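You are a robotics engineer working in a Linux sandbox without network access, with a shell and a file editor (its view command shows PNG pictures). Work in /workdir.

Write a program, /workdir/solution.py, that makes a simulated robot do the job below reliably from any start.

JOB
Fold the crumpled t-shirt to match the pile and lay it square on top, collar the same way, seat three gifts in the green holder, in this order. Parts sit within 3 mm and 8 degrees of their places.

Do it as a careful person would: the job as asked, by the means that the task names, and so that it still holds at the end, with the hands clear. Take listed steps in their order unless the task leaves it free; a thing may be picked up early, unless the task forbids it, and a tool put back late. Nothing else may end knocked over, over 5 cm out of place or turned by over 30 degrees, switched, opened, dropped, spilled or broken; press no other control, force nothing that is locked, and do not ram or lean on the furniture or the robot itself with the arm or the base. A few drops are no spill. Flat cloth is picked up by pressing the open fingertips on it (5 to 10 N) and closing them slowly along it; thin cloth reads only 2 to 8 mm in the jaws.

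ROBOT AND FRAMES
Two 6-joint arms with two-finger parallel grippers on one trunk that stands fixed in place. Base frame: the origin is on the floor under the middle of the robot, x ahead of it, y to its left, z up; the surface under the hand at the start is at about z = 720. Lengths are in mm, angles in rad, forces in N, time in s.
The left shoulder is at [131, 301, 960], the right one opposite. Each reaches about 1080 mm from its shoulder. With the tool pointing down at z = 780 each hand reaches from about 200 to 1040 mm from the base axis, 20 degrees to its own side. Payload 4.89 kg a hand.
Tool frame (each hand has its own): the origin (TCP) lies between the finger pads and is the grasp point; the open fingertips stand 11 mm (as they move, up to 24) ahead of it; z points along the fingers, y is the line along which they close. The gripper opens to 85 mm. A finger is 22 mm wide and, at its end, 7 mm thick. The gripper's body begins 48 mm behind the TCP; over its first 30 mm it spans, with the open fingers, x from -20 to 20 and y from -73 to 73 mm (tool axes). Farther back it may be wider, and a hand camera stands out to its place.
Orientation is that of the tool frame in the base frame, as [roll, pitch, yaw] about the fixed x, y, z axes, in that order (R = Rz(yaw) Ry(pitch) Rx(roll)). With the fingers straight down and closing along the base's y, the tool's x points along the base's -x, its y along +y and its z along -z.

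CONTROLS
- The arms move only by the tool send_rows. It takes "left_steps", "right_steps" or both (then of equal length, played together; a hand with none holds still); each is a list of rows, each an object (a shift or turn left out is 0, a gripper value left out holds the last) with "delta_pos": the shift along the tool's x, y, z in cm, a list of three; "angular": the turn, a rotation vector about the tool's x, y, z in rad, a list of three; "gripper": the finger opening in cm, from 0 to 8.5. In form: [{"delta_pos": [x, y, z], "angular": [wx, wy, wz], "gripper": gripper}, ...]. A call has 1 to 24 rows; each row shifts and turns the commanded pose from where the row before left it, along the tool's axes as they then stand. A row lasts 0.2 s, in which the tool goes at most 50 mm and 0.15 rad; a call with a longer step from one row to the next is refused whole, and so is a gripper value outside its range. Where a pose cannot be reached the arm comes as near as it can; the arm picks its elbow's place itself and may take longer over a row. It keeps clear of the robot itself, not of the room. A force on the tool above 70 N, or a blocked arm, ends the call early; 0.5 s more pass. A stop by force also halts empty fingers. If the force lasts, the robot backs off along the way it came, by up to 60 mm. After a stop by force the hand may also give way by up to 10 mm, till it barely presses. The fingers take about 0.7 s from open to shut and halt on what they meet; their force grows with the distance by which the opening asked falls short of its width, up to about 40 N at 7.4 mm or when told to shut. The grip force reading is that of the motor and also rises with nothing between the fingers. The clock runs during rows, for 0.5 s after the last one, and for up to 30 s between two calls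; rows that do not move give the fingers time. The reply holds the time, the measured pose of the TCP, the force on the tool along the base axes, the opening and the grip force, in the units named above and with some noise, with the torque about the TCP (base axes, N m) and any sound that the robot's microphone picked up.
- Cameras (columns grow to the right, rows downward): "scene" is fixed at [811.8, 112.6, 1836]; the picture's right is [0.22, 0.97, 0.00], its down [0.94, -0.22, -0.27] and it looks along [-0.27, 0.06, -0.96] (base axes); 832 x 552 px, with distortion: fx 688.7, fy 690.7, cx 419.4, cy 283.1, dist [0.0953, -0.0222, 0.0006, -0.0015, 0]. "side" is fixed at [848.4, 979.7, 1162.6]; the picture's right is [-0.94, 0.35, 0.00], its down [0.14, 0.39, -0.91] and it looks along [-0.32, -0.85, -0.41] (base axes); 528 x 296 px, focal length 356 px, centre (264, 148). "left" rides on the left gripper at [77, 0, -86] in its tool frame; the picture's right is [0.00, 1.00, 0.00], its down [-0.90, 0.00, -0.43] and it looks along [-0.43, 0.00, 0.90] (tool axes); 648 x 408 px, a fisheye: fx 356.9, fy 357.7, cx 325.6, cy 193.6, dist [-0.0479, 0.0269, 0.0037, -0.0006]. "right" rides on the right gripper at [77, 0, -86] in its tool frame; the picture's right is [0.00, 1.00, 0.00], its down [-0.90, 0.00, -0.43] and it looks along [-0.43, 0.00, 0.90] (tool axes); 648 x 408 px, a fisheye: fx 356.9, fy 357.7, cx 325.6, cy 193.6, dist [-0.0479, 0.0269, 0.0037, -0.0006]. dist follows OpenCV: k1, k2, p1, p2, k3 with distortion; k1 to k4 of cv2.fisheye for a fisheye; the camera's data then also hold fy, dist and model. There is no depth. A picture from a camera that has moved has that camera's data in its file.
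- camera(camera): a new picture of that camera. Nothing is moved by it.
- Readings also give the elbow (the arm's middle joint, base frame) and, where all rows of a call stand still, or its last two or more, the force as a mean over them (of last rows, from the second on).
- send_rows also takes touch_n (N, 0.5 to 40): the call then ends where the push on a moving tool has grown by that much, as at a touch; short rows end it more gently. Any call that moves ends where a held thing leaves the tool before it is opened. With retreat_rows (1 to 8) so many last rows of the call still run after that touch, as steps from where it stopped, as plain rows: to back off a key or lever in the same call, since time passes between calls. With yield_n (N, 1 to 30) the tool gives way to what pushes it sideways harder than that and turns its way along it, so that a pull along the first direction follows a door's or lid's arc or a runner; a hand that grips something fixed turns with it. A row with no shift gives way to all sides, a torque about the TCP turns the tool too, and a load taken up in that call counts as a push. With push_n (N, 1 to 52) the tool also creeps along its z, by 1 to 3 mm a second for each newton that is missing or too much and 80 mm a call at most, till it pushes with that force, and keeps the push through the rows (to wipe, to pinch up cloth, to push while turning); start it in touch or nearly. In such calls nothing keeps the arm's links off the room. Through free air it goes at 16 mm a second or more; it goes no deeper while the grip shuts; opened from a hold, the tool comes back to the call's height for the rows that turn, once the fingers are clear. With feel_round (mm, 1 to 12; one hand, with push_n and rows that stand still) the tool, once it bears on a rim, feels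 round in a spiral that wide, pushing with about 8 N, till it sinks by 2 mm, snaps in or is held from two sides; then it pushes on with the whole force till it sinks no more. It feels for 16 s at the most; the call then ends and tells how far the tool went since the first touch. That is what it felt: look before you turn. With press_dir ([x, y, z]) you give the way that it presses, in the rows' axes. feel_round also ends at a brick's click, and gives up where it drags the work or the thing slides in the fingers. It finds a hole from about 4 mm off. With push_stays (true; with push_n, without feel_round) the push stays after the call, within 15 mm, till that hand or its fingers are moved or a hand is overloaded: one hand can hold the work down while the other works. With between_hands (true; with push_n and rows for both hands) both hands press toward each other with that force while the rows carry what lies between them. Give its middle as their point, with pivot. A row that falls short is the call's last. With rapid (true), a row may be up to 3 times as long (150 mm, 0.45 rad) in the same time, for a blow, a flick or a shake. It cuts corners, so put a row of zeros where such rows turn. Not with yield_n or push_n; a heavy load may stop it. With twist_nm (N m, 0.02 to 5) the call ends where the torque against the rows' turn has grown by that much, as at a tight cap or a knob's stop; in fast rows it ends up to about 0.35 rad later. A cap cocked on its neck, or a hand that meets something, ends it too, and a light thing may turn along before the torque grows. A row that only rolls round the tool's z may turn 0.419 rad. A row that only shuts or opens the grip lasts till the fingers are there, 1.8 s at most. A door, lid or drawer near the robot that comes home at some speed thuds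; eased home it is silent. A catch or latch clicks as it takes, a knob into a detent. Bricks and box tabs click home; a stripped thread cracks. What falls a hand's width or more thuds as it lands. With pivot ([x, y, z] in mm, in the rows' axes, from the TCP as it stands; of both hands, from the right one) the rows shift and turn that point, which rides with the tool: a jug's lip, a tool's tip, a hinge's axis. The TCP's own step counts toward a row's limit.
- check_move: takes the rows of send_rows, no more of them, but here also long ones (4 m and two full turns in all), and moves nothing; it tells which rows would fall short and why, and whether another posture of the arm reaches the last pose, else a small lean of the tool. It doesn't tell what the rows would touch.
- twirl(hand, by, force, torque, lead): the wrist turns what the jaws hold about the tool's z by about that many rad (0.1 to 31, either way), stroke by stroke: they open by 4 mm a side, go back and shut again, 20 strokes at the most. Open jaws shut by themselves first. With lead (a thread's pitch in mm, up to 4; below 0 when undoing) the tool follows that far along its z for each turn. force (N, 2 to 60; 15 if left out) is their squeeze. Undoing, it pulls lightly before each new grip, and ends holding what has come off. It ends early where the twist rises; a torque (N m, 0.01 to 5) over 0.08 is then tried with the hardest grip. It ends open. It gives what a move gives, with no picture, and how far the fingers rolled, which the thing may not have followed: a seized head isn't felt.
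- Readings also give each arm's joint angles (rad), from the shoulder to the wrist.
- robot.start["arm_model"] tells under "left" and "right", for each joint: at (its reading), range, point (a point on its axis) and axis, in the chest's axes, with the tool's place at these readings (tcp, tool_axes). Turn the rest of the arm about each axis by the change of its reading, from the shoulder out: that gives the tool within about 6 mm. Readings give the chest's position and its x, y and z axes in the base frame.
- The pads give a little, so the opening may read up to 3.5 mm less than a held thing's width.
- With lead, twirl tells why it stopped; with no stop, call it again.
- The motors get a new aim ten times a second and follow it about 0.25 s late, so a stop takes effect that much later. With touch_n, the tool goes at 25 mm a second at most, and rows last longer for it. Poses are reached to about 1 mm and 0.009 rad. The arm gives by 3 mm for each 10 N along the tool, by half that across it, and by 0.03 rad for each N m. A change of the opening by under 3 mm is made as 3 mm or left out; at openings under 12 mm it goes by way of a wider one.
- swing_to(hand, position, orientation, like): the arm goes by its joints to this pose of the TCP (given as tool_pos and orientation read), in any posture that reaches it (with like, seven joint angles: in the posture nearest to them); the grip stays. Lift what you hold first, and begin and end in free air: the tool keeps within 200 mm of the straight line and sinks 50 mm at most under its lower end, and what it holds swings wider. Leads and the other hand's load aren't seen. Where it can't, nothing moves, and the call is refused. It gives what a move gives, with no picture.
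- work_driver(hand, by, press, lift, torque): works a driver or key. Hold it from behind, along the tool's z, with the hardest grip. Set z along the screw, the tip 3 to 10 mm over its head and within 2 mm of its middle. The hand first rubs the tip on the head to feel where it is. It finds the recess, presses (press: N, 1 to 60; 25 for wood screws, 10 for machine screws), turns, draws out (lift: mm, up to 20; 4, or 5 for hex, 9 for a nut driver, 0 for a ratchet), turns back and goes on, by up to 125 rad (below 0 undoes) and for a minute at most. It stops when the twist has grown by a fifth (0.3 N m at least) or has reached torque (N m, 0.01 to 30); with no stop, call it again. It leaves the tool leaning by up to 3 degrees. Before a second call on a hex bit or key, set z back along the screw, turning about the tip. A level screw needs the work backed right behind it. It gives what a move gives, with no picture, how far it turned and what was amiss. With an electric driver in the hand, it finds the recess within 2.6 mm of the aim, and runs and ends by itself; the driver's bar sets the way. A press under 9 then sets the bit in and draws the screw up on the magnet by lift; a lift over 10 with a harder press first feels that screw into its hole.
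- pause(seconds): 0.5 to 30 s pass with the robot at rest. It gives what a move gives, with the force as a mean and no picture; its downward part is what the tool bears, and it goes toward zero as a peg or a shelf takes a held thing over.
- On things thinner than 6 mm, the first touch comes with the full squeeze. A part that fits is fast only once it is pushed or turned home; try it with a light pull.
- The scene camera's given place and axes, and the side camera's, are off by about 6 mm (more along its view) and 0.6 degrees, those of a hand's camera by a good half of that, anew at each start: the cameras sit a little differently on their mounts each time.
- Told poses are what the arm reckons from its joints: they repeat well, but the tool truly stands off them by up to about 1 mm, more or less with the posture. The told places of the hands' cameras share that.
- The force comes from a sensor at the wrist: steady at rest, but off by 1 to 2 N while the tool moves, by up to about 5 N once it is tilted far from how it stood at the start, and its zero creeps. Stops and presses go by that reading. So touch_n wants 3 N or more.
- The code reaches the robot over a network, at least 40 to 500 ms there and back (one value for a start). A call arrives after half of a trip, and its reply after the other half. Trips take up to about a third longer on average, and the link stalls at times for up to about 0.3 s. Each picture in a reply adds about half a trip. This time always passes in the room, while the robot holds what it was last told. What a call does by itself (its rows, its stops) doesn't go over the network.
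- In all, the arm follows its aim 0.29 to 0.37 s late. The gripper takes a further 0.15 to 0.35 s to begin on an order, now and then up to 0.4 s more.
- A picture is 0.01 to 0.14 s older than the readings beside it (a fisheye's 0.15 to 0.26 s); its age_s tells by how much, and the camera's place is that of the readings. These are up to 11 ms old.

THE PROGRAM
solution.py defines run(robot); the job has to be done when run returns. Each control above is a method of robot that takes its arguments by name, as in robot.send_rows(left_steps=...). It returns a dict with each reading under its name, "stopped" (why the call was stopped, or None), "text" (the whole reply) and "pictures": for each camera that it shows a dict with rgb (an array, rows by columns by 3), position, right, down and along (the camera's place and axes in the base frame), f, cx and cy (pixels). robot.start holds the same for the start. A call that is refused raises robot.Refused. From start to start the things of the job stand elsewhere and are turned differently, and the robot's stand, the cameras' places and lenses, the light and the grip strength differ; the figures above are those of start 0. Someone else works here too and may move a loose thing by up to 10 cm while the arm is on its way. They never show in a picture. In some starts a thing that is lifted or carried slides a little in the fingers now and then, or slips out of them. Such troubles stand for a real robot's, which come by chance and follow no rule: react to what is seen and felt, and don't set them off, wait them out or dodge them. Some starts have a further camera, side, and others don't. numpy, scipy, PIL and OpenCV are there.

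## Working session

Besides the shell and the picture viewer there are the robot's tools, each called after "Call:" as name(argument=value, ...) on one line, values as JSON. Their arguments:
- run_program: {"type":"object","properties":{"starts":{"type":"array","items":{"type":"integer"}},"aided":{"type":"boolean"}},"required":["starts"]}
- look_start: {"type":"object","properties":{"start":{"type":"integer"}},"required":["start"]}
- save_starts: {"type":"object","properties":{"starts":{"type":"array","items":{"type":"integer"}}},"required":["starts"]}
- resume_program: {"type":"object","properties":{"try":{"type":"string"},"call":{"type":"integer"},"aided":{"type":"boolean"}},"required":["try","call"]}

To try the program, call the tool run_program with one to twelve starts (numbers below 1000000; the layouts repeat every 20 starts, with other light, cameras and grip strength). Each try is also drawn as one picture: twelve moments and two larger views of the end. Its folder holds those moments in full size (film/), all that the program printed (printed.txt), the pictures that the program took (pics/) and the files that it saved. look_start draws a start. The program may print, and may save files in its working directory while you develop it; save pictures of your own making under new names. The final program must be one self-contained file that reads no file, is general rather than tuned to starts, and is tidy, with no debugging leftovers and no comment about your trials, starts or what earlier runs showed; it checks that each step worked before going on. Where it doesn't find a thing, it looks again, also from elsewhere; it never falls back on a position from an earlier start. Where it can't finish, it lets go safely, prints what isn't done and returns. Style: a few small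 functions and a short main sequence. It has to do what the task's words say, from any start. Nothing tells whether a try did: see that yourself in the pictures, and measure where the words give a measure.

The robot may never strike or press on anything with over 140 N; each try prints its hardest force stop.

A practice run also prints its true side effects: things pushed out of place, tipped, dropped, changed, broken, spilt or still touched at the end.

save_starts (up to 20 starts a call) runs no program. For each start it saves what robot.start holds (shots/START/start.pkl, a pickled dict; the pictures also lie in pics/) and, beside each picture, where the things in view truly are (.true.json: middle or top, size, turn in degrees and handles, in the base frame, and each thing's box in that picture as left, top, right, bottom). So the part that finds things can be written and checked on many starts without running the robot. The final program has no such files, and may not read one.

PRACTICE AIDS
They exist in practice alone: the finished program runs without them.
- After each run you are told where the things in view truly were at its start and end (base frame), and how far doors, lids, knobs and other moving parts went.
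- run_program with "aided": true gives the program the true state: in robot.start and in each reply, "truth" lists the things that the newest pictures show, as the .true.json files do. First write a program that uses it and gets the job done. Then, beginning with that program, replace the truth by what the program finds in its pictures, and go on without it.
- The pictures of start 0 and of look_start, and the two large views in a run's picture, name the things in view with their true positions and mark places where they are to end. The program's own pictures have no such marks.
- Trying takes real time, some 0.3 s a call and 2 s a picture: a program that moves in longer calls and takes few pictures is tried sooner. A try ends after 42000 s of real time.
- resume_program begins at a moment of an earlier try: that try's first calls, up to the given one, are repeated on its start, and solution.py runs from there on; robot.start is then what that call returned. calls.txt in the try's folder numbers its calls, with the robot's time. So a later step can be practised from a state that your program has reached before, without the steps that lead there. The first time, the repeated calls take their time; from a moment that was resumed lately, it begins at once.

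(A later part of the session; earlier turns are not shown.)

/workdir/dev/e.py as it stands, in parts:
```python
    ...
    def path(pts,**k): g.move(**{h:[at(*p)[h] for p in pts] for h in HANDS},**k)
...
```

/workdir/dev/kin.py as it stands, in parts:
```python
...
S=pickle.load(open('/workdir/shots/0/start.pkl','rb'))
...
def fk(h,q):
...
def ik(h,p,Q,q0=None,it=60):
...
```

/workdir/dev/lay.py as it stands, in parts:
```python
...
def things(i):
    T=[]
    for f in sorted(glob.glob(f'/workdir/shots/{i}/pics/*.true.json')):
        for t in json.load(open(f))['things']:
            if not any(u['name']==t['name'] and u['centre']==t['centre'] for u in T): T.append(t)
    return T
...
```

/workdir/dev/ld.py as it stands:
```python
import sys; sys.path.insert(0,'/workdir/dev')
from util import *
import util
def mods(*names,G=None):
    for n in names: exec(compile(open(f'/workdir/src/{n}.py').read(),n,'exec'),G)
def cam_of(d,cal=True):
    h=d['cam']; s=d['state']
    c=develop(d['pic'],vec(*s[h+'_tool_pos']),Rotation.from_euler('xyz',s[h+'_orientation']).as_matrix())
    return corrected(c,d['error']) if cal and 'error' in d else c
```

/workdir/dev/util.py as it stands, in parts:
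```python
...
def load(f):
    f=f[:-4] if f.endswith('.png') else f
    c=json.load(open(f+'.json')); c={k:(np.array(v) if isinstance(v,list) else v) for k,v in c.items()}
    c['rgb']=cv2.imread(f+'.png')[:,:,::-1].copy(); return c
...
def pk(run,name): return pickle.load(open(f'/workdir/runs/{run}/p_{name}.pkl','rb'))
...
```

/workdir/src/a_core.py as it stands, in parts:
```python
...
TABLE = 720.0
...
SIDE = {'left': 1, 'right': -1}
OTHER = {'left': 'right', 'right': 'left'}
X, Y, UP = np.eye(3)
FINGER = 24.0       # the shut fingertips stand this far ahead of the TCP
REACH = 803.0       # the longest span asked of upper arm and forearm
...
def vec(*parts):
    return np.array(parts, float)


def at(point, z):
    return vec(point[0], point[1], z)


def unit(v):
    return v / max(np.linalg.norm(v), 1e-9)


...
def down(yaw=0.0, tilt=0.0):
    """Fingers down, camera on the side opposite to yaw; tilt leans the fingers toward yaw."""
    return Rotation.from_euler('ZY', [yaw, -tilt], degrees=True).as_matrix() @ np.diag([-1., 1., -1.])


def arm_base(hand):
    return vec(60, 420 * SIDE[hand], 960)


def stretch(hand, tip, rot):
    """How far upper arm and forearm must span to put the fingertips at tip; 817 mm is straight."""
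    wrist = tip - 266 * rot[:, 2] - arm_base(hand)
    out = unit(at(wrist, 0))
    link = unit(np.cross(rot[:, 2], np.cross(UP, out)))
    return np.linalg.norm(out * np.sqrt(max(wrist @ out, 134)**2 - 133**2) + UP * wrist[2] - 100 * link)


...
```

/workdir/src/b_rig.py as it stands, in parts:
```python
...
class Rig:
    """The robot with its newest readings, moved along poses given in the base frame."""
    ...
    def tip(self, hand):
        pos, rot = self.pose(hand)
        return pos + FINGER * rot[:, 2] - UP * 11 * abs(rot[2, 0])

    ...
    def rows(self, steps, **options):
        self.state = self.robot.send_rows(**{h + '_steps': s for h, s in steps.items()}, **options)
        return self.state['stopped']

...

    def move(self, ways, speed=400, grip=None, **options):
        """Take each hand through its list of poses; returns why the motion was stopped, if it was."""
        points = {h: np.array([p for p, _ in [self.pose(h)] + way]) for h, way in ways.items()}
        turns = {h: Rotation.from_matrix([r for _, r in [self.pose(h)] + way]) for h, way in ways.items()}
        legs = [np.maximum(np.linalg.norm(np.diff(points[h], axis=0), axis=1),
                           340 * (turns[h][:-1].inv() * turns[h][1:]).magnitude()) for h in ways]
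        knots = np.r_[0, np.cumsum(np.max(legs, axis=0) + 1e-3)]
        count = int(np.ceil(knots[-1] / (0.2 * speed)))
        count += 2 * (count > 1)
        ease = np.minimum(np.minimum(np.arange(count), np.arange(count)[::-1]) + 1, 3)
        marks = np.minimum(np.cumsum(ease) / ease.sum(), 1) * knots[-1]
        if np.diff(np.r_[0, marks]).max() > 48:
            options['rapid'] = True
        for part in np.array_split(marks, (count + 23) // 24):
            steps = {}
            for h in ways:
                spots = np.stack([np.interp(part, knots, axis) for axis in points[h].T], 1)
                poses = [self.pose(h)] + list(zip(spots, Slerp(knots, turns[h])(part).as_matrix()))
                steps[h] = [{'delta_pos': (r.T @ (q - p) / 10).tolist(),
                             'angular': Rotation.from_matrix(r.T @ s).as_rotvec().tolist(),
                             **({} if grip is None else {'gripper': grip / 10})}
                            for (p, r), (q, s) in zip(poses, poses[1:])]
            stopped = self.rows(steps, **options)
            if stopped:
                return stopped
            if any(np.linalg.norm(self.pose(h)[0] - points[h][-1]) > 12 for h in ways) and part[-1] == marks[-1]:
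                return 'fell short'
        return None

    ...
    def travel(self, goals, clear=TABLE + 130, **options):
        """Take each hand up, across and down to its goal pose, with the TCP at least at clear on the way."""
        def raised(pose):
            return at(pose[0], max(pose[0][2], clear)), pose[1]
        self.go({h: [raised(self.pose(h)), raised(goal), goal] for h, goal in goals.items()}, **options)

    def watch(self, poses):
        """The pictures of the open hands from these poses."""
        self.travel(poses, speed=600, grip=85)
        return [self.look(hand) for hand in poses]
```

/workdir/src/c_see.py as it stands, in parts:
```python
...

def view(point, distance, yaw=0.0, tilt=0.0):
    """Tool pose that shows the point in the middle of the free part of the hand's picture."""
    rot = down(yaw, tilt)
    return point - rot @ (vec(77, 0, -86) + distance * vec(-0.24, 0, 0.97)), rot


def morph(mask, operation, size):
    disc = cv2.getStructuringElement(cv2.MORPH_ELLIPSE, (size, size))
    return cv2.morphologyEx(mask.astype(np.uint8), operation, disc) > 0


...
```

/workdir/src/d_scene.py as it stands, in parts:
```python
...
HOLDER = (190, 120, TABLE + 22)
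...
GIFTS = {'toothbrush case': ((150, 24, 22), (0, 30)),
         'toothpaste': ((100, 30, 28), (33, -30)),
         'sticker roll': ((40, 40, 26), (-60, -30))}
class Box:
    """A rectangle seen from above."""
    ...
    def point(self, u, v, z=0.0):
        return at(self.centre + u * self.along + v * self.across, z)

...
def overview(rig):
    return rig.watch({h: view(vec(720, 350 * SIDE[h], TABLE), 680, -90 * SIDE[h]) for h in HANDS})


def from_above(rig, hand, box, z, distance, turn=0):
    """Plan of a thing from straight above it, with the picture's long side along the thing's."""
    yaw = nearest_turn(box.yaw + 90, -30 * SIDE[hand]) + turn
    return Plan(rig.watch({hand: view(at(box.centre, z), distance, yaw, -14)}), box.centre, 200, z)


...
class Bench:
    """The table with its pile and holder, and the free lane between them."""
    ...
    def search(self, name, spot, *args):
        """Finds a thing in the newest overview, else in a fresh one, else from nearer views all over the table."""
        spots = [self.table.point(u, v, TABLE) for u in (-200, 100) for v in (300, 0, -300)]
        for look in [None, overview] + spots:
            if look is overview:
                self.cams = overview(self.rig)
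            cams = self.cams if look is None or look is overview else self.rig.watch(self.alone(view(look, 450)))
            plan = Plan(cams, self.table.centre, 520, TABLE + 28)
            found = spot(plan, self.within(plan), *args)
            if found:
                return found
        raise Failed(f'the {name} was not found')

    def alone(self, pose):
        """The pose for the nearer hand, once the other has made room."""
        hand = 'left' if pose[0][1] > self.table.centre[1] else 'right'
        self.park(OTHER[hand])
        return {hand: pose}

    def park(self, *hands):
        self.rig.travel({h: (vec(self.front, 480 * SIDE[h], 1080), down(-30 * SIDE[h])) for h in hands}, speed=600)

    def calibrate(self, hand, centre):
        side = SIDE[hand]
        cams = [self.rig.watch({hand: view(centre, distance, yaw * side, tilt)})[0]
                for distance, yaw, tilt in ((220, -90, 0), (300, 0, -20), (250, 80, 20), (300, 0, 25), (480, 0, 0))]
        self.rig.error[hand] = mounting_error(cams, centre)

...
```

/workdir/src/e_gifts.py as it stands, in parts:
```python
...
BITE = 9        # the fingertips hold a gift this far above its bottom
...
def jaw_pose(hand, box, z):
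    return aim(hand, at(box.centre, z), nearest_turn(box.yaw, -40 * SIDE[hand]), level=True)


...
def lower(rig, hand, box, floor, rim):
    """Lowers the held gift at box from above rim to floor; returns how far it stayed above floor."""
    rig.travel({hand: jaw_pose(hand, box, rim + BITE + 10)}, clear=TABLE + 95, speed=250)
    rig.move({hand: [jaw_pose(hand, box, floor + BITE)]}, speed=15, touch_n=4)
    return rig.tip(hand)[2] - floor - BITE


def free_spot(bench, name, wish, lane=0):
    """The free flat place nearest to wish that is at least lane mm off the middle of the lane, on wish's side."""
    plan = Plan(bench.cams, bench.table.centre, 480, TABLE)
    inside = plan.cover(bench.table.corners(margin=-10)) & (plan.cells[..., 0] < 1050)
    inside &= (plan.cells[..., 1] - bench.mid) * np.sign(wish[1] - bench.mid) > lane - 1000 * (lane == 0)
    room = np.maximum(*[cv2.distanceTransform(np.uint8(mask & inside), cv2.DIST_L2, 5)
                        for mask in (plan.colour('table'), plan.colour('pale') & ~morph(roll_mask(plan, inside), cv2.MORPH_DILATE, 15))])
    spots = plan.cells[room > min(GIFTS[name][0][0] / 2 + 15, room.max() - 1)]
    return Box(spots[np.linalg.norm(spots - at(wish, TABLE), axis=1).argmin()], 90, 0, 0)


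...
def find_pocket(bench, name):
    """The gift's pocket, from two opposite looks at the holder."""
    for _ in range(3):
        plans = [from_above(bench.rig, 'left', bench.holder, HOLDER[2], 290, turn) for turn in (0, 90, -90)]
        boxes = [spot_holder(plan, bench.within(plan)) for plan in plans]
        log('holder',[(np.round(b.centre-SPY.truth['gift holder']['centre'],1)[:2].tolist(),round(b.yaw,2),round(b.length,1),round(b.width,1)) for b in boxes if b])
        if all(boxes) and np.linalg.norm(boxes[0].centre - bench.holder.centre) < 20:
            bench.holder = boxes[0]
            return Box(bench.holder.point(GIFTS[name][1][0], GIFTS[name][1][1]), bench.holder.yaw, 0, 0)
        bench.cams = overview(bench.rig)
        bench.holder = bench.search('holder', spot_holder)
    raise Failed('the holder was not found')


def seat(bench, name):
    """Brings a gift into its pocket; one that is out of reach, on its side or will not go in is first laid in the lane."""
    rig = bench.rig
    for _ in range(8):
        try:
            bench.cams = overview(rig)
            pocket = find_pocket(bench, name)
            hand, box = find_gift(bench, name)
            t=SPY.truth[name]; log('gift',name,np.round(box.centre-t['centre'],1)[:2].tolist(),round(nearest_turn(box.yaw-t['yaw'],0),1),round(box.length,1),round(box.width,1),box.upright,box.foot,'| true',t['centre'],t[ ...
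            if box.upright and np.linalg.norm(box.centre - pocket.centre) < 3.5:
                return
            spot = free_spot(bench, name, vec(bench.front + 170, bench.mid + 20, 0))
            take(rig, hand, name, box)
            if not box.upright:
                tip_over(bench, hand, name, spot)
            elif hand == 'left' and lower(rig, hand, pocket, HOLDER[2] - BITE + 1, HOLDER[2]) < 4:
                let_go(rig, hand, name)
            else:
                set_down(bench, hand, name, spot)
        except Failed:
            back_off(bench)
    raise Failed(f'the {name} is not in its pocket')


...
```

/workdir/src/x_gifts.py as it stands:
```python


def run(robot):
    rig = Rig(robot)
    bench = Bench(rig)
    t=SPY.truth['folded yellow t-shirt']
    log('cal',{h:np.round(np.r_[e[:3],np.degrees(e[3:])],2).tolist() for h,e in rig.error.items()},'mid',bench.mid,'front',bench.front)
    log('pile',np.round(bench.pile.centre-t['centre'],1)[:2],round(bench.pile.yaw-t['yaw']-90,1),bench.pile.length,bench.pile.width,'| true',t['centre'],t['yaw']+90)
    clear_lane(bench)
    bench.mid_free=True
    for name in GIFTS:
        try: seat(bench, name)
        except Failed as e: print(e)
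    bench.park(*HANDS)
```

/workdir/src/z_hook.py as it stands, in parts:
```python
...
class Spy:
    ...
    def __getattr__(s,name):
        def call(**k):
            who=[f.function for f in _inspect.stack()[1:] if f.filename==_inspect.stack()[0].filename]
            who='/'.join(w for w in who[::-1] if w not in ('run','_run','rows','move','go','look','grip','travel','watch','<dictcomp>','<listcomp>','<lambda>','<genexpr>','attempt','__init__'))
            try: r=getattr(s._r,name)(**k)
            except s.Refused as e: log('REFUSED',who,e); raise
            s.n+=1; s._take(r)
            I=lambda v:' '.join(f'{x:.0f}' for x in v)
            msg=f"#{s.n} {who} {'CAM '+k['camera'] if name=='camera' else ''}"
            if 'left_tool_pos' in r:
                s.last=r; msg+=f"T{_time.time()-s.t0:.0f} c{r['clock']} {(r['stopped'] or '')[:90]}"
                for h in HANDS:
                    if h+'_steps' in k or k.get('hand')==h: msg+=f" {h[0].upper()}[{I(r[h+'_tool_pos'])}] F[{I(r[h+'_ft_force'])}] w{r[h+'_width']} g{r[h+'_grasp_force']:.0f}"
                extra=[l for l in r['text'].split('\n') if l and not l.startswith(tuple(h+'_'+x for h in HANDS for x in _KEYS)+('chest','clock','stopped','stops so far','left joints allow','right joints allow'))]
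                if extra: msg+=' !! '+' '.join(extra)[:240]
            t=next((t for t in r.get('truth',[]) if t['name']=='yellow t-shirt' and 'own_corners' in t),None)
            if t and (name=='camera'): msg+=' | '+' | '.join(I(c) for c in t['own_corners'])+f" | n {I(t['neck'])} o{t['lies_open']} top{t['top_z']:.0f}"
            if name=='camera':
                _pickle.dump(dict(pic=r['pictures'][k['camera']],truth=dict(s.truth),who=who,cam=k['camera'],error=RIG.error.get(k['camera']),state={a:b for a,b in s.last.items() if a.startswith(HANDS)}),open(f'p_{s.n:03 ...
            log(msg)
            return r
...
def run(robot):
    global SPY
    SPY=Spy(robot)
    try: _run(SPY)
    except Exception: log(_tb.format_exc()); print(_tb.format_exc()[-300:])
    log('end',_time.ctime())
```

```bash
cd /workdir && python3 - <<'E'
s=open('src/c_see.py').read()
a=s.index('def view('); b=s.index('def morph')
s=s[:a]+'''def view(hand, point, distance, yaw=0.0, tilt=0.0):
    """Pose that shows the point in the middle of the free part of the hand's picture, leaning just enough to reach."""
    out = unit(at(point - arm_base(hand), 0))
    for lean in np.radians(np.arange(60)):
        rot = Rotation.from_rotvec(lean * np.cross(out, UP)).as_matrix() @ down(yaw, tilt)
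        pos = point - rot @ (vec(77, 0, -86) + distance * vec(-0.24, 0, 0.97))
        if stretch(hand, pos + FINGER * rot[:, 2], rot) < REACH - 15:
            break
    return pos, rot


'''+s[b:]
open('src/c_see.py','w').write(s)

s=open('src/d_scene.py').read()
s=s.replace("view(vec(720, 350 * SIDE[h], TABLE)","view(h, vec(720, 350 * SIDE[h], TABLE)")
s=s.replace("view(at(box.centre, z), distance, yaw, -14)","view(hand, at(box.centre, z), distance, yaw, -14)")
s=s.replace("self.rig.watch(self.alone(view(look, 450)))","self.glance(look)")
a=s.index('    def alone('); b=s.index('    def park')
s=s[:a]+'''    def glance(self, point):
        hand = 'left' if point[1] > self.table.centre[1] else 'right'
        self.park(OTHER[hand])
        return self.rig.watch({hand: view(hand, point, 450)})

'''+s[b:]
s=s.replace("view(centre, distance, yaw * side, tilt)","view(hand, centre, distance, yaw * side, tilt)")
s=s.replace("((220, -90, 0), (300, 0, -20), (250, 80, 20), (300, 0, 25), (480, 0, 0))","((300, -90, 15), (200, -90, -15), (220, 0, -15), (260, 80, 15), (300, 0, 25), (460, 0, 0))")
open('src/d_scene.py','w').write(s)

s=open('src/b_rig.py').read()
s=s.replace("def move(self, ways, speed=400, grip=None, **options):","def move(self, ways, speed=400, grip=None, rest=0, **options):")
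s=s.replace('''        if np.diff(np.r_[0, marks]).max() > 48:
            options['rapid'] = True
        for part in np.array_split(marks, (count + 23) // 24):
''','''        if np.diff(np.r_[0, marks]).max() > 48:
            options['rapid'] = True
        for part in np.array_split(np.r_[marks, [marks[-1]] * rest], (count + rest + 23) // 24):
''')
s=s.replace("for h, goal in goals.items()}, **options)","for h, goal in goals.items()}, rest=3, **options)")
open('src/b_rig.py','w').write(s)

s=open('src/e_gifts.py').read()
s=s.replace("clear=TABLE + 95, speed=250","clear=TABLE + 80, speed=250")
s=s.replace("for turn in (0, 90, -90)]","for turn in (-90, 80, 0)][::-1]")
s=s.replace("round(b.yaw,2),round(b.length,1),round(b.width,1))","float(round(b.yaw-270,2)),int(b.length),int(b.width))")
s=s.replace('''def free_spot(''','''def insert(rig, pocket):
    """Lowers the held gift into its pocket, feeling round if it lands on the rim."""
    goal = HOLDER[2] + 1
    if lower(rig, 'left', pocket, goal - BITE, HOLDER[2]) > 3.5:
        rig.rows({'left': [{}]}, push_n=6, feel_round=4)
    return rig.tip('left')[2] < goal + 3.5


def free_spot(''')
s=s.replace("lower(rig, hand, pocket, HOLDER[2] - BITE + 1, HOLDER[2]) < 4:","insert(rig, pocket):")
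s=s.replace("vec(bench.front + 170, bench.mid + 20, 0))","vec(bench.front + 170, bench.mid + 60, 0))")
open('src/e_gifts.py','w').write(s)
s=open('src/z_hook.py').read()
s=s.replace("print(_tb.format_exc()[-300:])","print(_tb.format_exc()[-80:])").replace("'right joints allow')","'right joints allow','left_mean','right_mean')")
open('src/z_hook.py','w').write(s)
E
cat > dev/arms.py <<'E'
"""kinematic check of pose sequences: reach, joint limits, clearance between the arms"""
import numpy as np, kin
from scipy.spatial.transform import Rotation as Rot
def spheres(h,q,w):
    t,R,P,A=kin.fk(h,q); S=[]
    def seg(a,b,r,n=6): S.extend((*(a+(b-a)*k),r) for k in np.linspace(0,1,n))
    side=A[3]*np.sign(A[3]@(P[5]-P[4]))
    seg(P[1],P[3],60,8); e=P[3]+side*((P[4]-P[3])@side); seg(P[3],e,62,3); seg(e,P[4],48,9); seg(P[4],P[5],48,4); seg(P[5],P[6],45,4)
    z=R[:,2]; seg(t-z*290,t-z*150,42,5); seg(t-z*150,t-z*70,42,4)
    for s in (1,-1): seg(t-z*55+R[:,1]*s*(36+w*.25),t-z*20+R[:,1]*s*(w/2+14),17,3); seg(t-z*20+R[:,1]*s*(w/2+4),t+z*15+R[:,1]*s*(w/2+2),11,3)
    seg(t+R@[77,0,-86],t+R@[70,0,-120],28,2)
    return np.array(S)
def gap(q,w):
    a,b=(spheres(h,q[h],w[h]) for h in ('left','right'))
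    return (np.linalg.norm(a[:,None,:3]-b[None,:,:3],axis=2)-a[:,None,3]-b[None,:,3]).min()
E
cat > dev/fake.py <<'E'
"""kinematic stand-in robot: checks rows, reach and the gap between the arms"""
import sys,pickle,copy,inspect,numpy as np
sys.path.insert(0,'/workdir/dev')
from kin import ik,M
import arms
from scipy.spatial.transform import Rotation as Rot
class Fake:
    class Refused(Exception): pass
    def __init__(s,i):
        s.start=pickle.load(open(f'/workdir/shots/{i}/start.pkl','rb')); s.st=copy.deepcopy(s.start); s.i=i
        s.q={h:np.array(s.st[h+'_joint angles']) for h in('left','right')}; s.n=0; s.floor=2
    def rep(s):
        s.n+=1; r=dict(s.st); r['text']=''; r['stopped']=None; return r
    def send_rows(s,rapid=False,**k):
        H=[h for h in('left','right') if k.get(h+'_steps')]; n=len(k[H[0]+'_steps']); assert n<=24
        P={h:[np.array(s.st[h+'_tool_pos']),Rot.from_euler('xyz',s.st[h+'_orientation']).as_matrix()] for h in H}; worst=(0,); close=(99,)
        for j in range(n):
            for h in H:
                r=k[h+'_steps'][j]; p,R=P[h]; d=np.array(r.get('delta_pos',[0,0,0]))*10;w=np.array(r.get('angular',[0,0,0]))
                assert np.linalg.norm(d)<=50*(3 if rapid else 1) and np.linalg.norm(w)<=.15*(3 if rapid else 1),(d,w)
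                P[h]=[p+R@d,R@Rot.from_rotvec(w).as_matrix()]
                s.q[h],e=ik(h,*P[h],s.q[h],25)
                if e>worst[0]: worst=(round(e),h,j,np.round(P[h][0]),np.round(s.q[h],2))
                if 'gripper' in r: s.st[h+'_width']=max(r['gripper']*10,s.floor)
            g=arms.gap(s.q,{h:s.st[h+'_width'] for h in s.q})
            if g<close[0]: close=(round(g),j,n)
        for h in H: s.st[h+'_tool_pos']=P[h][0].tolist();s.st[h+'_orientation']=Rot.from_matrix(P[h][1]).as_euler('xyz').tolist()
        who='/'.join(f.function for f in inspect.stack()[::-1] if 'src' in f.filename and f.function not in('rows','move','go','travel','watch','<lambda>'))
        if worst[0]>2: print(' ',s.i,who,'short',*worst)
        if close[0]<15: print(' ',s.i,who,'gap',*close)
        s.st['clock']+=n*.2+.7
        return s.rep()
    def pause(s,**k): return s.rep()
E
cat >> dev/lay.py <<'E'
PILES={1:(694,-423,5),7:(790,-400,12),8:(826,-340,20),10:(790,-200,5),17:(757,-454,-3),19:(843,-361,11)}
def layout(i):
    T=things(i); g=lambda n:next((t for t in sorted(T,key=lambda t:-t['centre'][2]) if t['name']==n),None)
    c=g('yellow t-shirt')['centre']; p=g('folded yellow t-shirt')
    return c[0]-202,c[1],PILES.get(i) or (*p['centre'][:2],p['yaw']+90),g
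E
python3 - <<'E'
import sys; sys.path.insert(0,'/workdir/dev')
from util import *
print(pickle.load(open('/workdir/runs/007_start27/truth.pkl','rb'))['folded yellow t-shirt'])
print(pk('006_start10','pile')[2].get('folded yellow t-shirt'))
E
sed -i "s#compile(open(f'/workdir/src/{n}.py').read(),n,'exec')#compile(open(f'/workdir/src/{n}.py').read(),f'/workdir/src/{n}.py','exec')#" dev/ld.py
cat > /tmp/t.py <<'E'
exec(open('/workdir/dev/ld.py').read()); mods('a_core','b_rig','c_see','d_scene','e_gifts',G=globals())
import fake,lay
Rig.look=lambda s,h:None; mounting_error=lambda *a:np.zeros(6); Plan=lambda *a:None
for i in range(20):
    x0,yc,p,g=lay.layout(i); r=Rig(fake.Fake(i)); b=Bench.__new__(Bench); b.rig=r; b.front=x0-30; b.pile=Box(p[:2],p[2],229,189); b.holder=Box((x0+265,yc+366),270,190,120)
    overview(r); b.calibrate('left',b.holder.point(0,-60,742)); b.calibrate('right',at(b.pile.centre,770)); from_above(r,'right',b.pile,762,420)
    overview(r); [from_above(r,'left',b.holder,742,290,t) for t in (-90,80,0)]
    for n,h in zip(GIFTS,('left','left','right')):
        t=g(n); B=Box(t['centre'],t['yaw'] if h=='left' else 0,0,0); b.park(OTHER[h]); from_above(r,h,B,750,240); r.travel({h:jaw_pose(h,B,737)})
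        if h=='left': r.travel({h:jaw_pose(h,b.holder,743)})
        overview(r)
E
python3 /tmp/t.py
```

```text
{'name': 'folded yellow t-shirt', 'centre': [854.0, -357.0, 759.0], 'size': [189.0, 229.0, 21.0], 'yaw': -80.0, 'tilt': 0, 'foot_top_z': [749.0, 770.0]}
None
```

```bash
cd /workdir && sed -i 's/7:(790,-400,12)/7:(854,-357,10)/' dev/lay.py && ./mk.sh src/a_core.py src/b_rig.py src/c_see.py src/d_scene.py src/e_gifts.py src/x_gifts.py src/z_hook.py
```

```text
(no output)
```

Call:
run_program(starts=[40,41,43,46,50,51,54,57], aided=true)

```text
start 40: the program ran to its end; ended at 1204 s after 426 calls; force stops 0; side effects: none; picture: runs/009_start40/film.png
truly, at the start (base frame, mm): yellow t-shirt middle [757.0, 105.0, 742.0], its own corners (two of the hem, then the upper outer ends) [[706.0, 82.0, 723.0], [761.0, 111.0, 722.0], [790.0, 44.0, 721.0], [713.0, 221.0, 721.0]], the middle of its top edge [803.0, 141.0, 722.0], 22% lying open; toothbrush case middle [598.0, 380.0, 739.0], turned 86.0 degrees; toothpaste middle [723.0, 502.0, 742.0], turned 99.0 degrees; sticker roll middle [590.0, -321.0, 738.0], turned 52.0 degrees; gift board middle [740.0, 472.0, 724.0], turned -90.0 degrees; gift holder middle [820.0, 472.0, 735.0], turned -90.0 degrees; t-shirt board middle [771.0, -234.0, 724.0], turned -90.0 degrees; folded yellow t-shirt middle [819.0, -237.0, 759.0], turned -89.0 degrees
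truly, at the end (base frame, mm): yellow t-shirt middle [757.0, 105.0, 742.0], its own corners (two of the hem, then the upper outer ends) [[706.0, 82.0, 723.0], [761.0, 111.0, 722.0], [790.0, 44.0, 721.0], [713.0, 221.0, 721.0]], the middle of its top edge [803.0, 141.0, 722.0], 22% lying open; toothbrush case middle [866.0, 461.0, 744.0], turned 85.0 degrees; toothpaste middle [725.0, 286.0, 734.0], turned 90.0 degrees; sticker roll middle [665.0, 240.0, 733.0], turned -135.0 degrees; gift board middle [741.0, 472.0, 724.0], turned -90.0 degrees
the toothpaste is not in its pocket
the sticker roll is not in its pocket

start 41: the program ran to its end; ended at 1072 s after 452 calls; force stops 0; side effects: none; picture: runs/009_start41/film.png
truly, at the start (base frame, mm): yellow t-shirt middle [657.0, -95.0, 742.0], its own corners (two of the hem, then the upper outer ends) [[606.0, -118.0, 723.0], [661.0, -89.0, 722.0], [689.0, -156.0, 721.0], [613.0, 21.0, 721.0]], the middle of its top edge [702.0, -59.0, 722.0], 22% lying open; toothbrush case middle [494.0, 244.0, 739.0], turned -91.0 degrees; toothpaste middle [588.0, 321.0, 742.0], turned 13.0 degrees; sticker roll middle [489.0, -342.0, 741.0], turned -156.0 degrees; gift board middle [640.0, 272.0, 724.0], turned -90.0 degrees; gift holder middle [720.0, 272.0, 735.0], turned -90.0 degrees
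truly, at the end (base frame, mm): yellow t-shirt middle [657.0, -95.0, 742.0], its own corners (two of the hem, then the upper outer ends) [[606.0, -118.0, 723.0], [661.0, -89.0, 722.0], [689.0, -156.0, 721.0], [613.0, 21.0, 722.0]], the middle of its top edge [702.0, -59.0, 722.0], 22% lying open; toothbrush case middle [753.0, 270.0, 744.0], turned -93.0 degrees; toothpaste middle [514.0, 52.0, 734.0], turned -90.0 degrees; sticker roll middle [672.0, 37.0, 740.0], turned -102.0 degrees; folded yellow t-shirt middle [694.0, -423.0, 759.0], turned -85.0 degrees; t-shirt board middle [646.0, -423.0, 724.0], turned -86.0 degrees; folded yellow t-shirt middle [694.0, -416.0, 738.0], turned -87.0 degrees
the toothpaste is not in its pocket
the sticker roll is not in its pocket

start 43: the program ran to its end; ended at 1014 s after 405 calls; force stops 0; side effects: none; picture: runs/009_start43/film.png
truly, at the start (base frame, mm): yellow t-shirt middle [707.0, 5.0, 742.0], its own corners (two of the hem, then the upper outer ends) [[656.0, -18.0, 723.0], [711.0, 11.0, 722.0], [740.0, -56.0, 721.0], [663.0, 121.0, 721.0]], the middle of its top edge [753.0, 41.0, 722.0], 22% lying open; toothbrush case middle [520.0, 326.0, 736.0], turned -110.0 degrees; toothpaste middle [645.0, 372.0, 742.0], turned -90.0 degrees; sticker roll middle [602.0, -353.0, 741.0], turned 119.0 degrees; gift board middle [690.0, 372.0, 724.0], turned -90.0 degrees; folded yellow t-shirt middle [813.0, -292.0, 759.0], turned -88.0 degrees; gift holder middle [770.0, 372.0, 735.0], turned -90.0 degrees; t-shirt board middle [765.0, -290.0, 724.0], turned -89.0 degrees; folded yellow t-shirt middle [811.0, -288.0, 738.0], turned -91.0 degrees
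truly, at the end (base frame, mm): yellow t-shirt middle [707.0, 5.0, 742.0], its own corners (two of the hem, then the upper outer ends) [[656.0, -18.0, 723.0], [711.0, 11.0, 722.0], [740.0, -56.0, 721.0], [663.0, 121.0, 721.0]], the middle of its top edge [753.0, 41.0, 722.0], 22% lying open; toothbrush case middle [815.0, 363.0, 744.0], turned -95.0 degrees; toothpaste middle [785.0, 351.0, 756.0], turned -92.0 degrees; sticker roll middle [643.0, 156.0, 733.0], turned -74.0 degrees; gift board middle [691.0, 372.0, 724.0], turned -90.0 degrees
the toothpaste is not in its pocket
the sticker roll is not in its pocket

start 46: the program ran to its end; ended at 999 s after 435 calls; force stops 0; side effects: none; picture: runs/009_start46/film.png
truly, at the start (base frame, mm): yellow t-shirt middle [757.0, 5.0, 742.0], its own corners (two of the hem, then the upper outer ends) [[706.0, -18.0, 723.0], [761.0, 11.0, 722.0], [790.0, -56.0, 721.0], [713.0, 121.0, 721.0]], the middle of its top edge [803.0, 41.0, 722.0], 22% lying open; toothbrush case middle [606.0, 458.0, 739.0], turned -177.0 degrees; toothpaste middle [695.0, 372.0, 742.0], turned -90.0 degrees; sticker roll middle [670.0, -379.0, 741.0], turned 75.0 degrees; gift board middle [740.0, 372.0, 724.0], turned -90.0 degrees; gift holder middle [820.0, 372.0, 735.0], turned -90.0 degrees; folded yellow t-shirt middle [847.0, -258.0, 759.0], turned -72.0 degrees; t-shirt board middle [800.0, -269.0, 724.0], turned -73.0 degrees; folded yellow t-shirt middle [845.0, -251.0, 738.0], turned -74.0 degrees
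truly, at the end (base frame, mm): yellow t-shirt middle [757.0, 5.0, 742.0], its own corners (two of the hem, then the upper outer ends) [[706.0, -18.0, 723.0], [761.0, 11.0, 722.0], [790.0, -56.0, 721.0], [713.0, 121.0, 721.0]], the middle of its top edge [803.0, 41.0, 722.0], 22% lying open; toothbrush case middle [865.0, 362.0, 744.0], turned 85.0 degrees; toothpaste middle [773.0, 180.0, 734.0], turned -90.0 degrees; sticker roll middle [655.0, 128.0, 733.0], turned -105.0 degrees; gift board middle [741.0, 372.0, 724.0], turned -90.0 degrees
the toothpaste is not in its pocket
the sticker roll is not in its pocket

start 50: the program ran to its end; ended at 1188 s after 549 calls; force stops 0; side effects: none; picture: runs/009_start50/film.png
truly, at the start (base frame, mm): yellow t-shirt middle [707.0, 105.0, 742.0], its own corners (two of the hem, then the upper outer ends) [[656.0, 82.0, 723.0], [711.0, 111.0, 722.0], [740.0, 44.0, 721.0], [663.0, 221.0, 721.0]], the middle of its top edge [753.0, 141.0, 722.0], 22% lying open; toothbrush case middle [580.0, 472.0, 739.0], turned -90.0 degrees; toothpaste middle [645.0, 472.0, 742.0], turned -90.0 degrees; sticker roll middle [550.0, -320.0, 739.0], turned 128.0 degrees; gift board middle [690.0, 472.0, 724.0], turned -90.0 degrees
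truly, at the end (base frame, mm): yellow t-shirt middle [707.0, 106.0, 742.0], its own corners (two of the hem, then the upper outer ends) [[655.0, 82.0, 723.0], [711.0, 111.0, 722.0], [740.0, 44.0, 721.0], [663.0, 221.0, 721.0]], the middle of its top edge [753.0, 141.0, 722.0], 22% lying open; toothbrush case middle [813.0, 429.0, 750.0], turned -98.0 degrees; toothpaste middle [568.0, 228.0, 734.0], turned -87.0 degrees; sticker roll middle [623.0, 249.0, 733.0], turned -45.0 degrees; gift board middle [691.0, 472.0, 724.0], turned -90.0 degrees
the toothbrush case is not in its pocket
the toothpaste is not in its pocket
the sticker roll is not in its pocket

start 51: the program ran to its end; ended at 1113 s after 528 calls; force stops 0; side effects: none; picture: runs/009_start51/film.png
truly, at the start (base frame, mm): yellow t-shirt middle [757.0, -95.0, 742.0], its own corners (two of the hem, then the upper outer ends) [[706.0, -118.0, 723.0], [761.0, -89.0, 722.0], [789.0, -156.0, 721.0], [713.0, 21.0, 721.0]], the middle of its top edge [802.0, -59.0, 722.0], 22% lying open; toothbrush case middle [562.0, 295.0, 732.0], turned -93.0 degrees; toothpaste middle [695.0, 272.0, 742.0], turned -90.0 degrees; sticker roll middle [553.0, -352.0, 737.0], turned 41.0 degrees; folded yellow t-shirt middle [788.0, -445.0, 759.0], turned -89.0 degrees; folded yellow t-shirt middle [786.0, -442.0, 738.0], turned -91.0 degrees; t-shirt board middle [740.0, -442.0, 724.0], turned -90.0 degrees; gift board middle [740.0, 272.0, 724.0], turned -90.0 degrees; gift holder middle [820.0, 272.0, 735.0], turned -90.0 degrees
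truly, at the end (base frame, mm): yellow t-shirt middle [757.0, -95.0, 742.0], its own corners (two of the hem, then the upper outer ends) [[706.0, -118.0, 723.0], [761.0, -89.0, 722.0], [789.0, -156.0, 721.0], [713.0, 21.0, 721.0]], the middle of its top edge [802.0, -59.0, 722.0], 22% lying open; toothbrush case middle [644.0, -243.0, 731.0], turned -87.0 degrees; toothpaste middle [722.0, 150.0, 740.0], turned -90.0 degrees; sticker roll middle [798.0, 330.0, 751.0], turned 163.0 degrees; folded yellow t-shirt middle [788.0, -445.0, 759.0], turned -89.0 degrees; t-shirt board middle [740.0, -442.0, 724.0], turned -90.0 degrees; folded yellow t-shirt middle [786.0, -442.0, 738.0], turned -91.0 degrees
the toothbrush case is not in its pocket
the toothpaste is not in its pocket
the sticker roll is not in its pocket

start 54: the program ran to its end; ended at 970 s after 415 calls; force stops 0; side effects: none; picture: runs/009_start54/film.png
truly, at the start (base frame, mm): yellow t-shirt middle [707.0, 106.0, 742.0], its own corners (two of the hem, then the upper outer ends) [[656.0, 83.0, 723.0], [711.0, 112.0, 722.0], [740.0, 44.0, 721.0], [663.0, 221.0, 721.0]], the middle of its top edge [752.0, 141.0, 722.0], 22% lying open; toothbrush case middle [541.0, 488.0, 739.0], turned 134.0 degrees; toothpaste middle [645.0, 472.0, 742.0], turned -90.0 degrees; sticker roll middle [596.0, -223.0, 741.0], turned 21.0 degrees; t-shirt board middle [759.0, -152.0, 724.0], turned -92.0 degrees; folded yellow t-shirt middle [806.0, -157.0, 759.0], turned -91.0 degrees; folded yellow t-shirt middle [805.0, -155.0, 738.0], turned -94.0 degrees; gift board middle [690.0, 472.0, 724.0], turned -90.0 degrees; gift holder middle [770.0, 472.0, 735.0], turned -90.0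 degrees
truly, at the end (base frame, mm): yellow t-shirt middle [707.0, 106.0, 742.0], its own corners (two of the hem, then the upper outer ends) [[656.0, 83.0, 723.0], [711.0, 112.0, 722.0], [740.0, 44.0, 721.0], [663.0, 221.0, 721.0]], the middle of its top edge [753.0, 141.0, 722.0], 22% lying open; toothbrush case middle [810.0, 467.0, 744.0], turned 87.0 degrees; toothpaste middle [712.0, 281.0, 734.0], turned -90.0 degrees; sticker roll middle [597.0, 210.0, 733.0], turned -45.0 degrees; gift board middle [691.0, 472.0, 724.0], turned -90.0 degrees
the toothpaste is not in its pocket
the sticker roll is not in its pocket

start 57: the program ran to its end; ended at 926 s after 411 calls; force stops 0; side effects: none; picture: runs/009_start57/film.png
truly, at the start (base frame, mm): yellow t-shirt middle [657.0, -95.0, 742.0], its own corners (two of the hem, then the upper outer ends) [[606.0, -118.0, 723.0], [661.0, -89.0, 722.0], [689.0, -156.0, 721.0], [613.0, 21.0, 721.0]], the middle of its top edge [702.0, -59.0, 722.0], 22% lying open; toothbrush case middle [530.0, 272.0, 739.0], turned -90.0 degrees; toothpaste middle [595.0, 272.0, 742.0], turned -90.0 degrees; sticker roll middle [563.0, -315.0, 737.0], turned -159.0 degrees; gift board middle [640.0, 272.0, 724.0], turned -90.0 degrees; gift holder middle [720.0, 272.0, 735.0], turned -90.0 degrees; folded yellow t-shirt middle [757.0, -454.0, 759.0], turned -93.0 degrees; t-shirt board middle [709.0, -448.0, 724.0], turned -94.0 degrees; folded yellow t-shirt middle [755.0, -453.0, 738.0], turned -95.0 degrees
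truly, at the end (base frame, mm): yellow t-shirt middle [657.0, -94.0, 741.0], its own corners (two of the hem, then the upper outer ends) [[606.0, -118.0, 723.0], [661.0, -89.0, 722.0], [689.0, -156.0, 721.0], [613.0, 20.0, 721.0]], the middle of its top edge [702.0, -59.0, 722.0], 22% lying open; toothbrush case middle [753.0, 271.0, 744.0], turned -91.0 degrees; toothpaste middle [532.0, 50.0, 734.0], turned -90.0 degrees; sticker roll middle [518.0, -37.0, 733.0], turned -166.0 degrees
truly, parts that move: sliding glass door slides from 0 (shut) to 1150 (open) mm: 1150 at the start, 1150 to 1150 on the way, 1150 at the end
the toothpaste is not in its pocket
the sticker roll is not in its pocket
```

```bash
cd /workdir; grep "^holder\|^gift\|insert\|FAILED" runs/009_start57/log.txt | cut -c1-330 | sed 's/stopped in row.*asked; the c\?/TOUCH/' | head -24; grep -h "^cal\|^pile" runs/009_*/log.txt; for s in 40 41 43 46 50 51 54; do grep -m1 "^holder" runs/009_start$s/log.txt; done
```

```text
holder [([-0.3, -1.2], 0.27, 188, 118), ([0.3, 1.1], 3.08, 183, 117), ([-0.6, -1.3], 0.18, 188, 118)]
gift toothbrush case [-0.5, -0.9] 0.0 145.0 20.9 True 728.0 | true [530.0, 272.0, 739.0] -90.0 0 | pocket [749.7 271.    0. ]
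#58 seat/insert/lower T93 c88.7  L[749 271 784] F[0 0 -0] w24.0 g20
#59 seat/insert/lower T96 c91.0  L[749 271 767] F[0 0 -0] w24.0 g21
holder [([-0.3, -1.0], 0.13, 188, 118), ([-0.5, -1.1], 0.73, 187, 117), ([-0.6, -1.5], 0.27, 187, 118)]
gift toothbrush case [-0.1, -0.9] 0.2 147.3 23.7 True 720.0 | true [750.0, 272.0, 744.0] -90.0 0 | pocket [749.7 271.1   0. ]
holder [([-0.4, -1.1], 0.28, 188, 118), ([-0.3, -0.8], 0.99, 186, 117), ([-0.8, -1.6], 0.22, 188, 118)]
gift toothpaste [-1.0, -0.5] 0.1 100.5 21.9 True 728.0 | true [595.0, 272.0, 742.0] -90.0 0 | pocket [689.8 237.7   0. ]
FAILED: the fingers met something beside the toothpaste
holder [([-0.5, -1.2], 0.08, 188, 118), ([-0.4, -0.8], 0.52, 187, 118), ([-0.5, -1.5], 0.12, 187, 118)]
gift toothpaste [-0.9, -0.9] 0.1 100.8 23.0 True 728.0 | true [629.0, 232.0, 742.0] -91.0 0 | pocket [689.5 237.8   0. ]
#105 seat/insert/lower T181 c160.9  L[690 239 785] F[-0 0 -1] w29.6 g17
#106 seat/insert/lower T184 c162.7 TOUCH L[689 238 776] F[0 0 1] w29.6 g17
#107 seat/insert T213 c180.0  L[689 239 775] F[-3 -2 7] w29.6 g17 !! the left tool went since the first touch: [0.2, 1.4, -0.2]
holder [([0.0, -1.1], -0.15, 188, 117), ([-0.4, -1.2], 0.84, 187, 117), ([-0.6, -1.1], 0.31, 188, 118)]
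gift toothpaste [-0.1, -0.3] 0.2 97.1 21.7 True 720.0 | true [543.0, 55.0, 734.0] -90.0 0 | pocket [689.9 238.    0. ]
#127 seat/insert/lower T256 c215.7  L[690 238 785] F[-0 0 -1] w29.6 g16
#128 seat/insert/lower T259 c217.7 TOUCH L[690 238 775] F[0 0 -0] w29.6 g17
#129 seat/insert T290 c235.0  L[690 239 775] F[-1 -1 4] w29.6 g17 !! the left tool went since the first touch: [-0.5, 1.0, -0.2]
holder [([-0.4, -1.4], 0.33, 188, 118), ([-0.4, -0.9], 1.22, 186, 117), ([-0.6, -1.2], 0.19, 188, 118)]
gift toothpaste [-0.6, -0.6] 0.7 97.8 22.2 True 720.0 | true [627.0, 84.0, 734.0] -90.0 0 | pocket [689.8 237.5   0. ]
#149 seat/insert/lower T334 c270.6  L[690 238 785] F[-0 -0 -1] w29.6 g17
#150 seat/insert/lower T337 c272.6 TOUCH L[690 238 775] F[-0 0 0] w29.6 g17
#151 seat/insert T369 c289.9  L[689 237 774] F[1 -2 4] w29.6 g16 !! the left tool went since the first touch: [-1.2, -0.2, -0.1]
cal {'left': [-2.6, 1.1, -0.98, -0.36, 0.3, -0.29], 'right': [0.78, 2.11, -6.12, -0.31, -0.15, 0.24]} mid 126.9 front 535.0
pile [-2.3  2.4] 0.8 219.9 181.1 | true [819.0, -237.0, 759.0] 1.0
cal {'left': [1.04, -3.13, -4.3, -0.33, 0.3, -0.03], 'right': [-1.86, -0.35, 0.73, -0.48, 0.41, 0.07]} mid -64.1 front 435.0
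pile [-3.1  0.7] -0.2 219.2 181.4 | true [694.0, -423.0, 759.0] 5.0
cal {'left': [2.14, 1.0, 6.34, -0.17, 0.07, 0.03], 'right': [2.04, -2.11, -2.23, -0.21, -0.11, -0.05]} mid 48.5 front 483.0
pile [-3.   1.3] -0.2 219.3 181.0 | true [813.0, -292.0, 759.0] 2.0
cal {'left': [0.84, 0.27, 1.09, 0.17, 0.04, 0.17], 'right': [2.27, 3.87, 1.85, 0.16, -0.11, 0.44]} mid 78.5 front 535.0
pile [-1.3  1. ] 0.4 220.1 181.2 | true [847.0, -258.0, 759.0] 18.0
cal {'left': [-4.31, 0.54, -3.18, 0.15, 0.15, -0.17], 'right': [2.9, 1.85, -0.18, 0.34, 0.28, 0.1]} mid 117.4 front 491.0
pile [-1.7 -0.4] 0.3 220.2 180.8 | true [779.0, -245.0, 759.0] -1.0
cal {'left': [-1.65, -1.16, 0.87, -0.31, 0.0, -0.18], 'right': [-2.66, 2.66, 2.33, -0.14, 0.16, 0.14]} mid -78.0 front 535.0
pile [-2.3  0.4] 0.2 218.8 180.4 | true [788.0, -445.0, 759.0] 1.0
cal {'left': [-0.51, -0.87, 3.25, -0.04, 0.23, 0.01], 'right': [1.77, -0.5, -1.64, 0.2, -0.15, -0.11]} mid 162.8 front 482.0
pile [-2.6  1. ] 0.4 220.3 179.7 | true [806.0, -157.0, 759.0] -1.0
cal {'left': [1.63, 3.26, 6.3, -0.28, 0.31, -0.09], 'right': [-1.66, 1.89, -3.34, -0.03, -0.17, 0.01]} mid -81.1 front 431.0
pile [-1.3  2.1] 1.2 219.7 180.7 | true [757.0, -454.0, 759.0] -3.0
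holder [([-1.1, -0.9], 0.26, 186, 117), ([-0.9, -0.5], 0.25, 186, 117), ([-1.0, -0.5], -0.06, 186, 117)]
holder [([-0.1, -0.1], 0.29, 187, 117), ([-0.1, -0.5], -0.08, 187, 117), ([0.1, -0.2], 0.26, 187, 117)]
holder [([0.1, -0.0], 0.28, 186, 117), ([0.4, 0.9], 1.06, 186, 116), ([-0.1, -0.1], 0.31, 187, 117)]
holder [([-0.3, 0.6], -0.09, 187, 116), ([-0.2, 0.2], -0.28, 186, 117), ([-0.2, 0.9], -0.22, 186, 117)]
holder [([-0.0, -0.5], 0.08, 188, 117), ([-0.1, -0.5], 0.14, 188, 117), ([-0.0, -0.4], -0.06, 188, 117)]
holder [([-0.4, 0.1], 0.01, 187, 116), ([0.2, 0.3], 0.67, 186, 117), ([-0.2, 0.8], 0.24, 186, 116)]
holder [([-0.0, 0.4], 0.01, 188, 117), ([0.0, 0.0], -0.02, 187, 117), ([0.0, 0.6], -0.06, 188, 117)]
```

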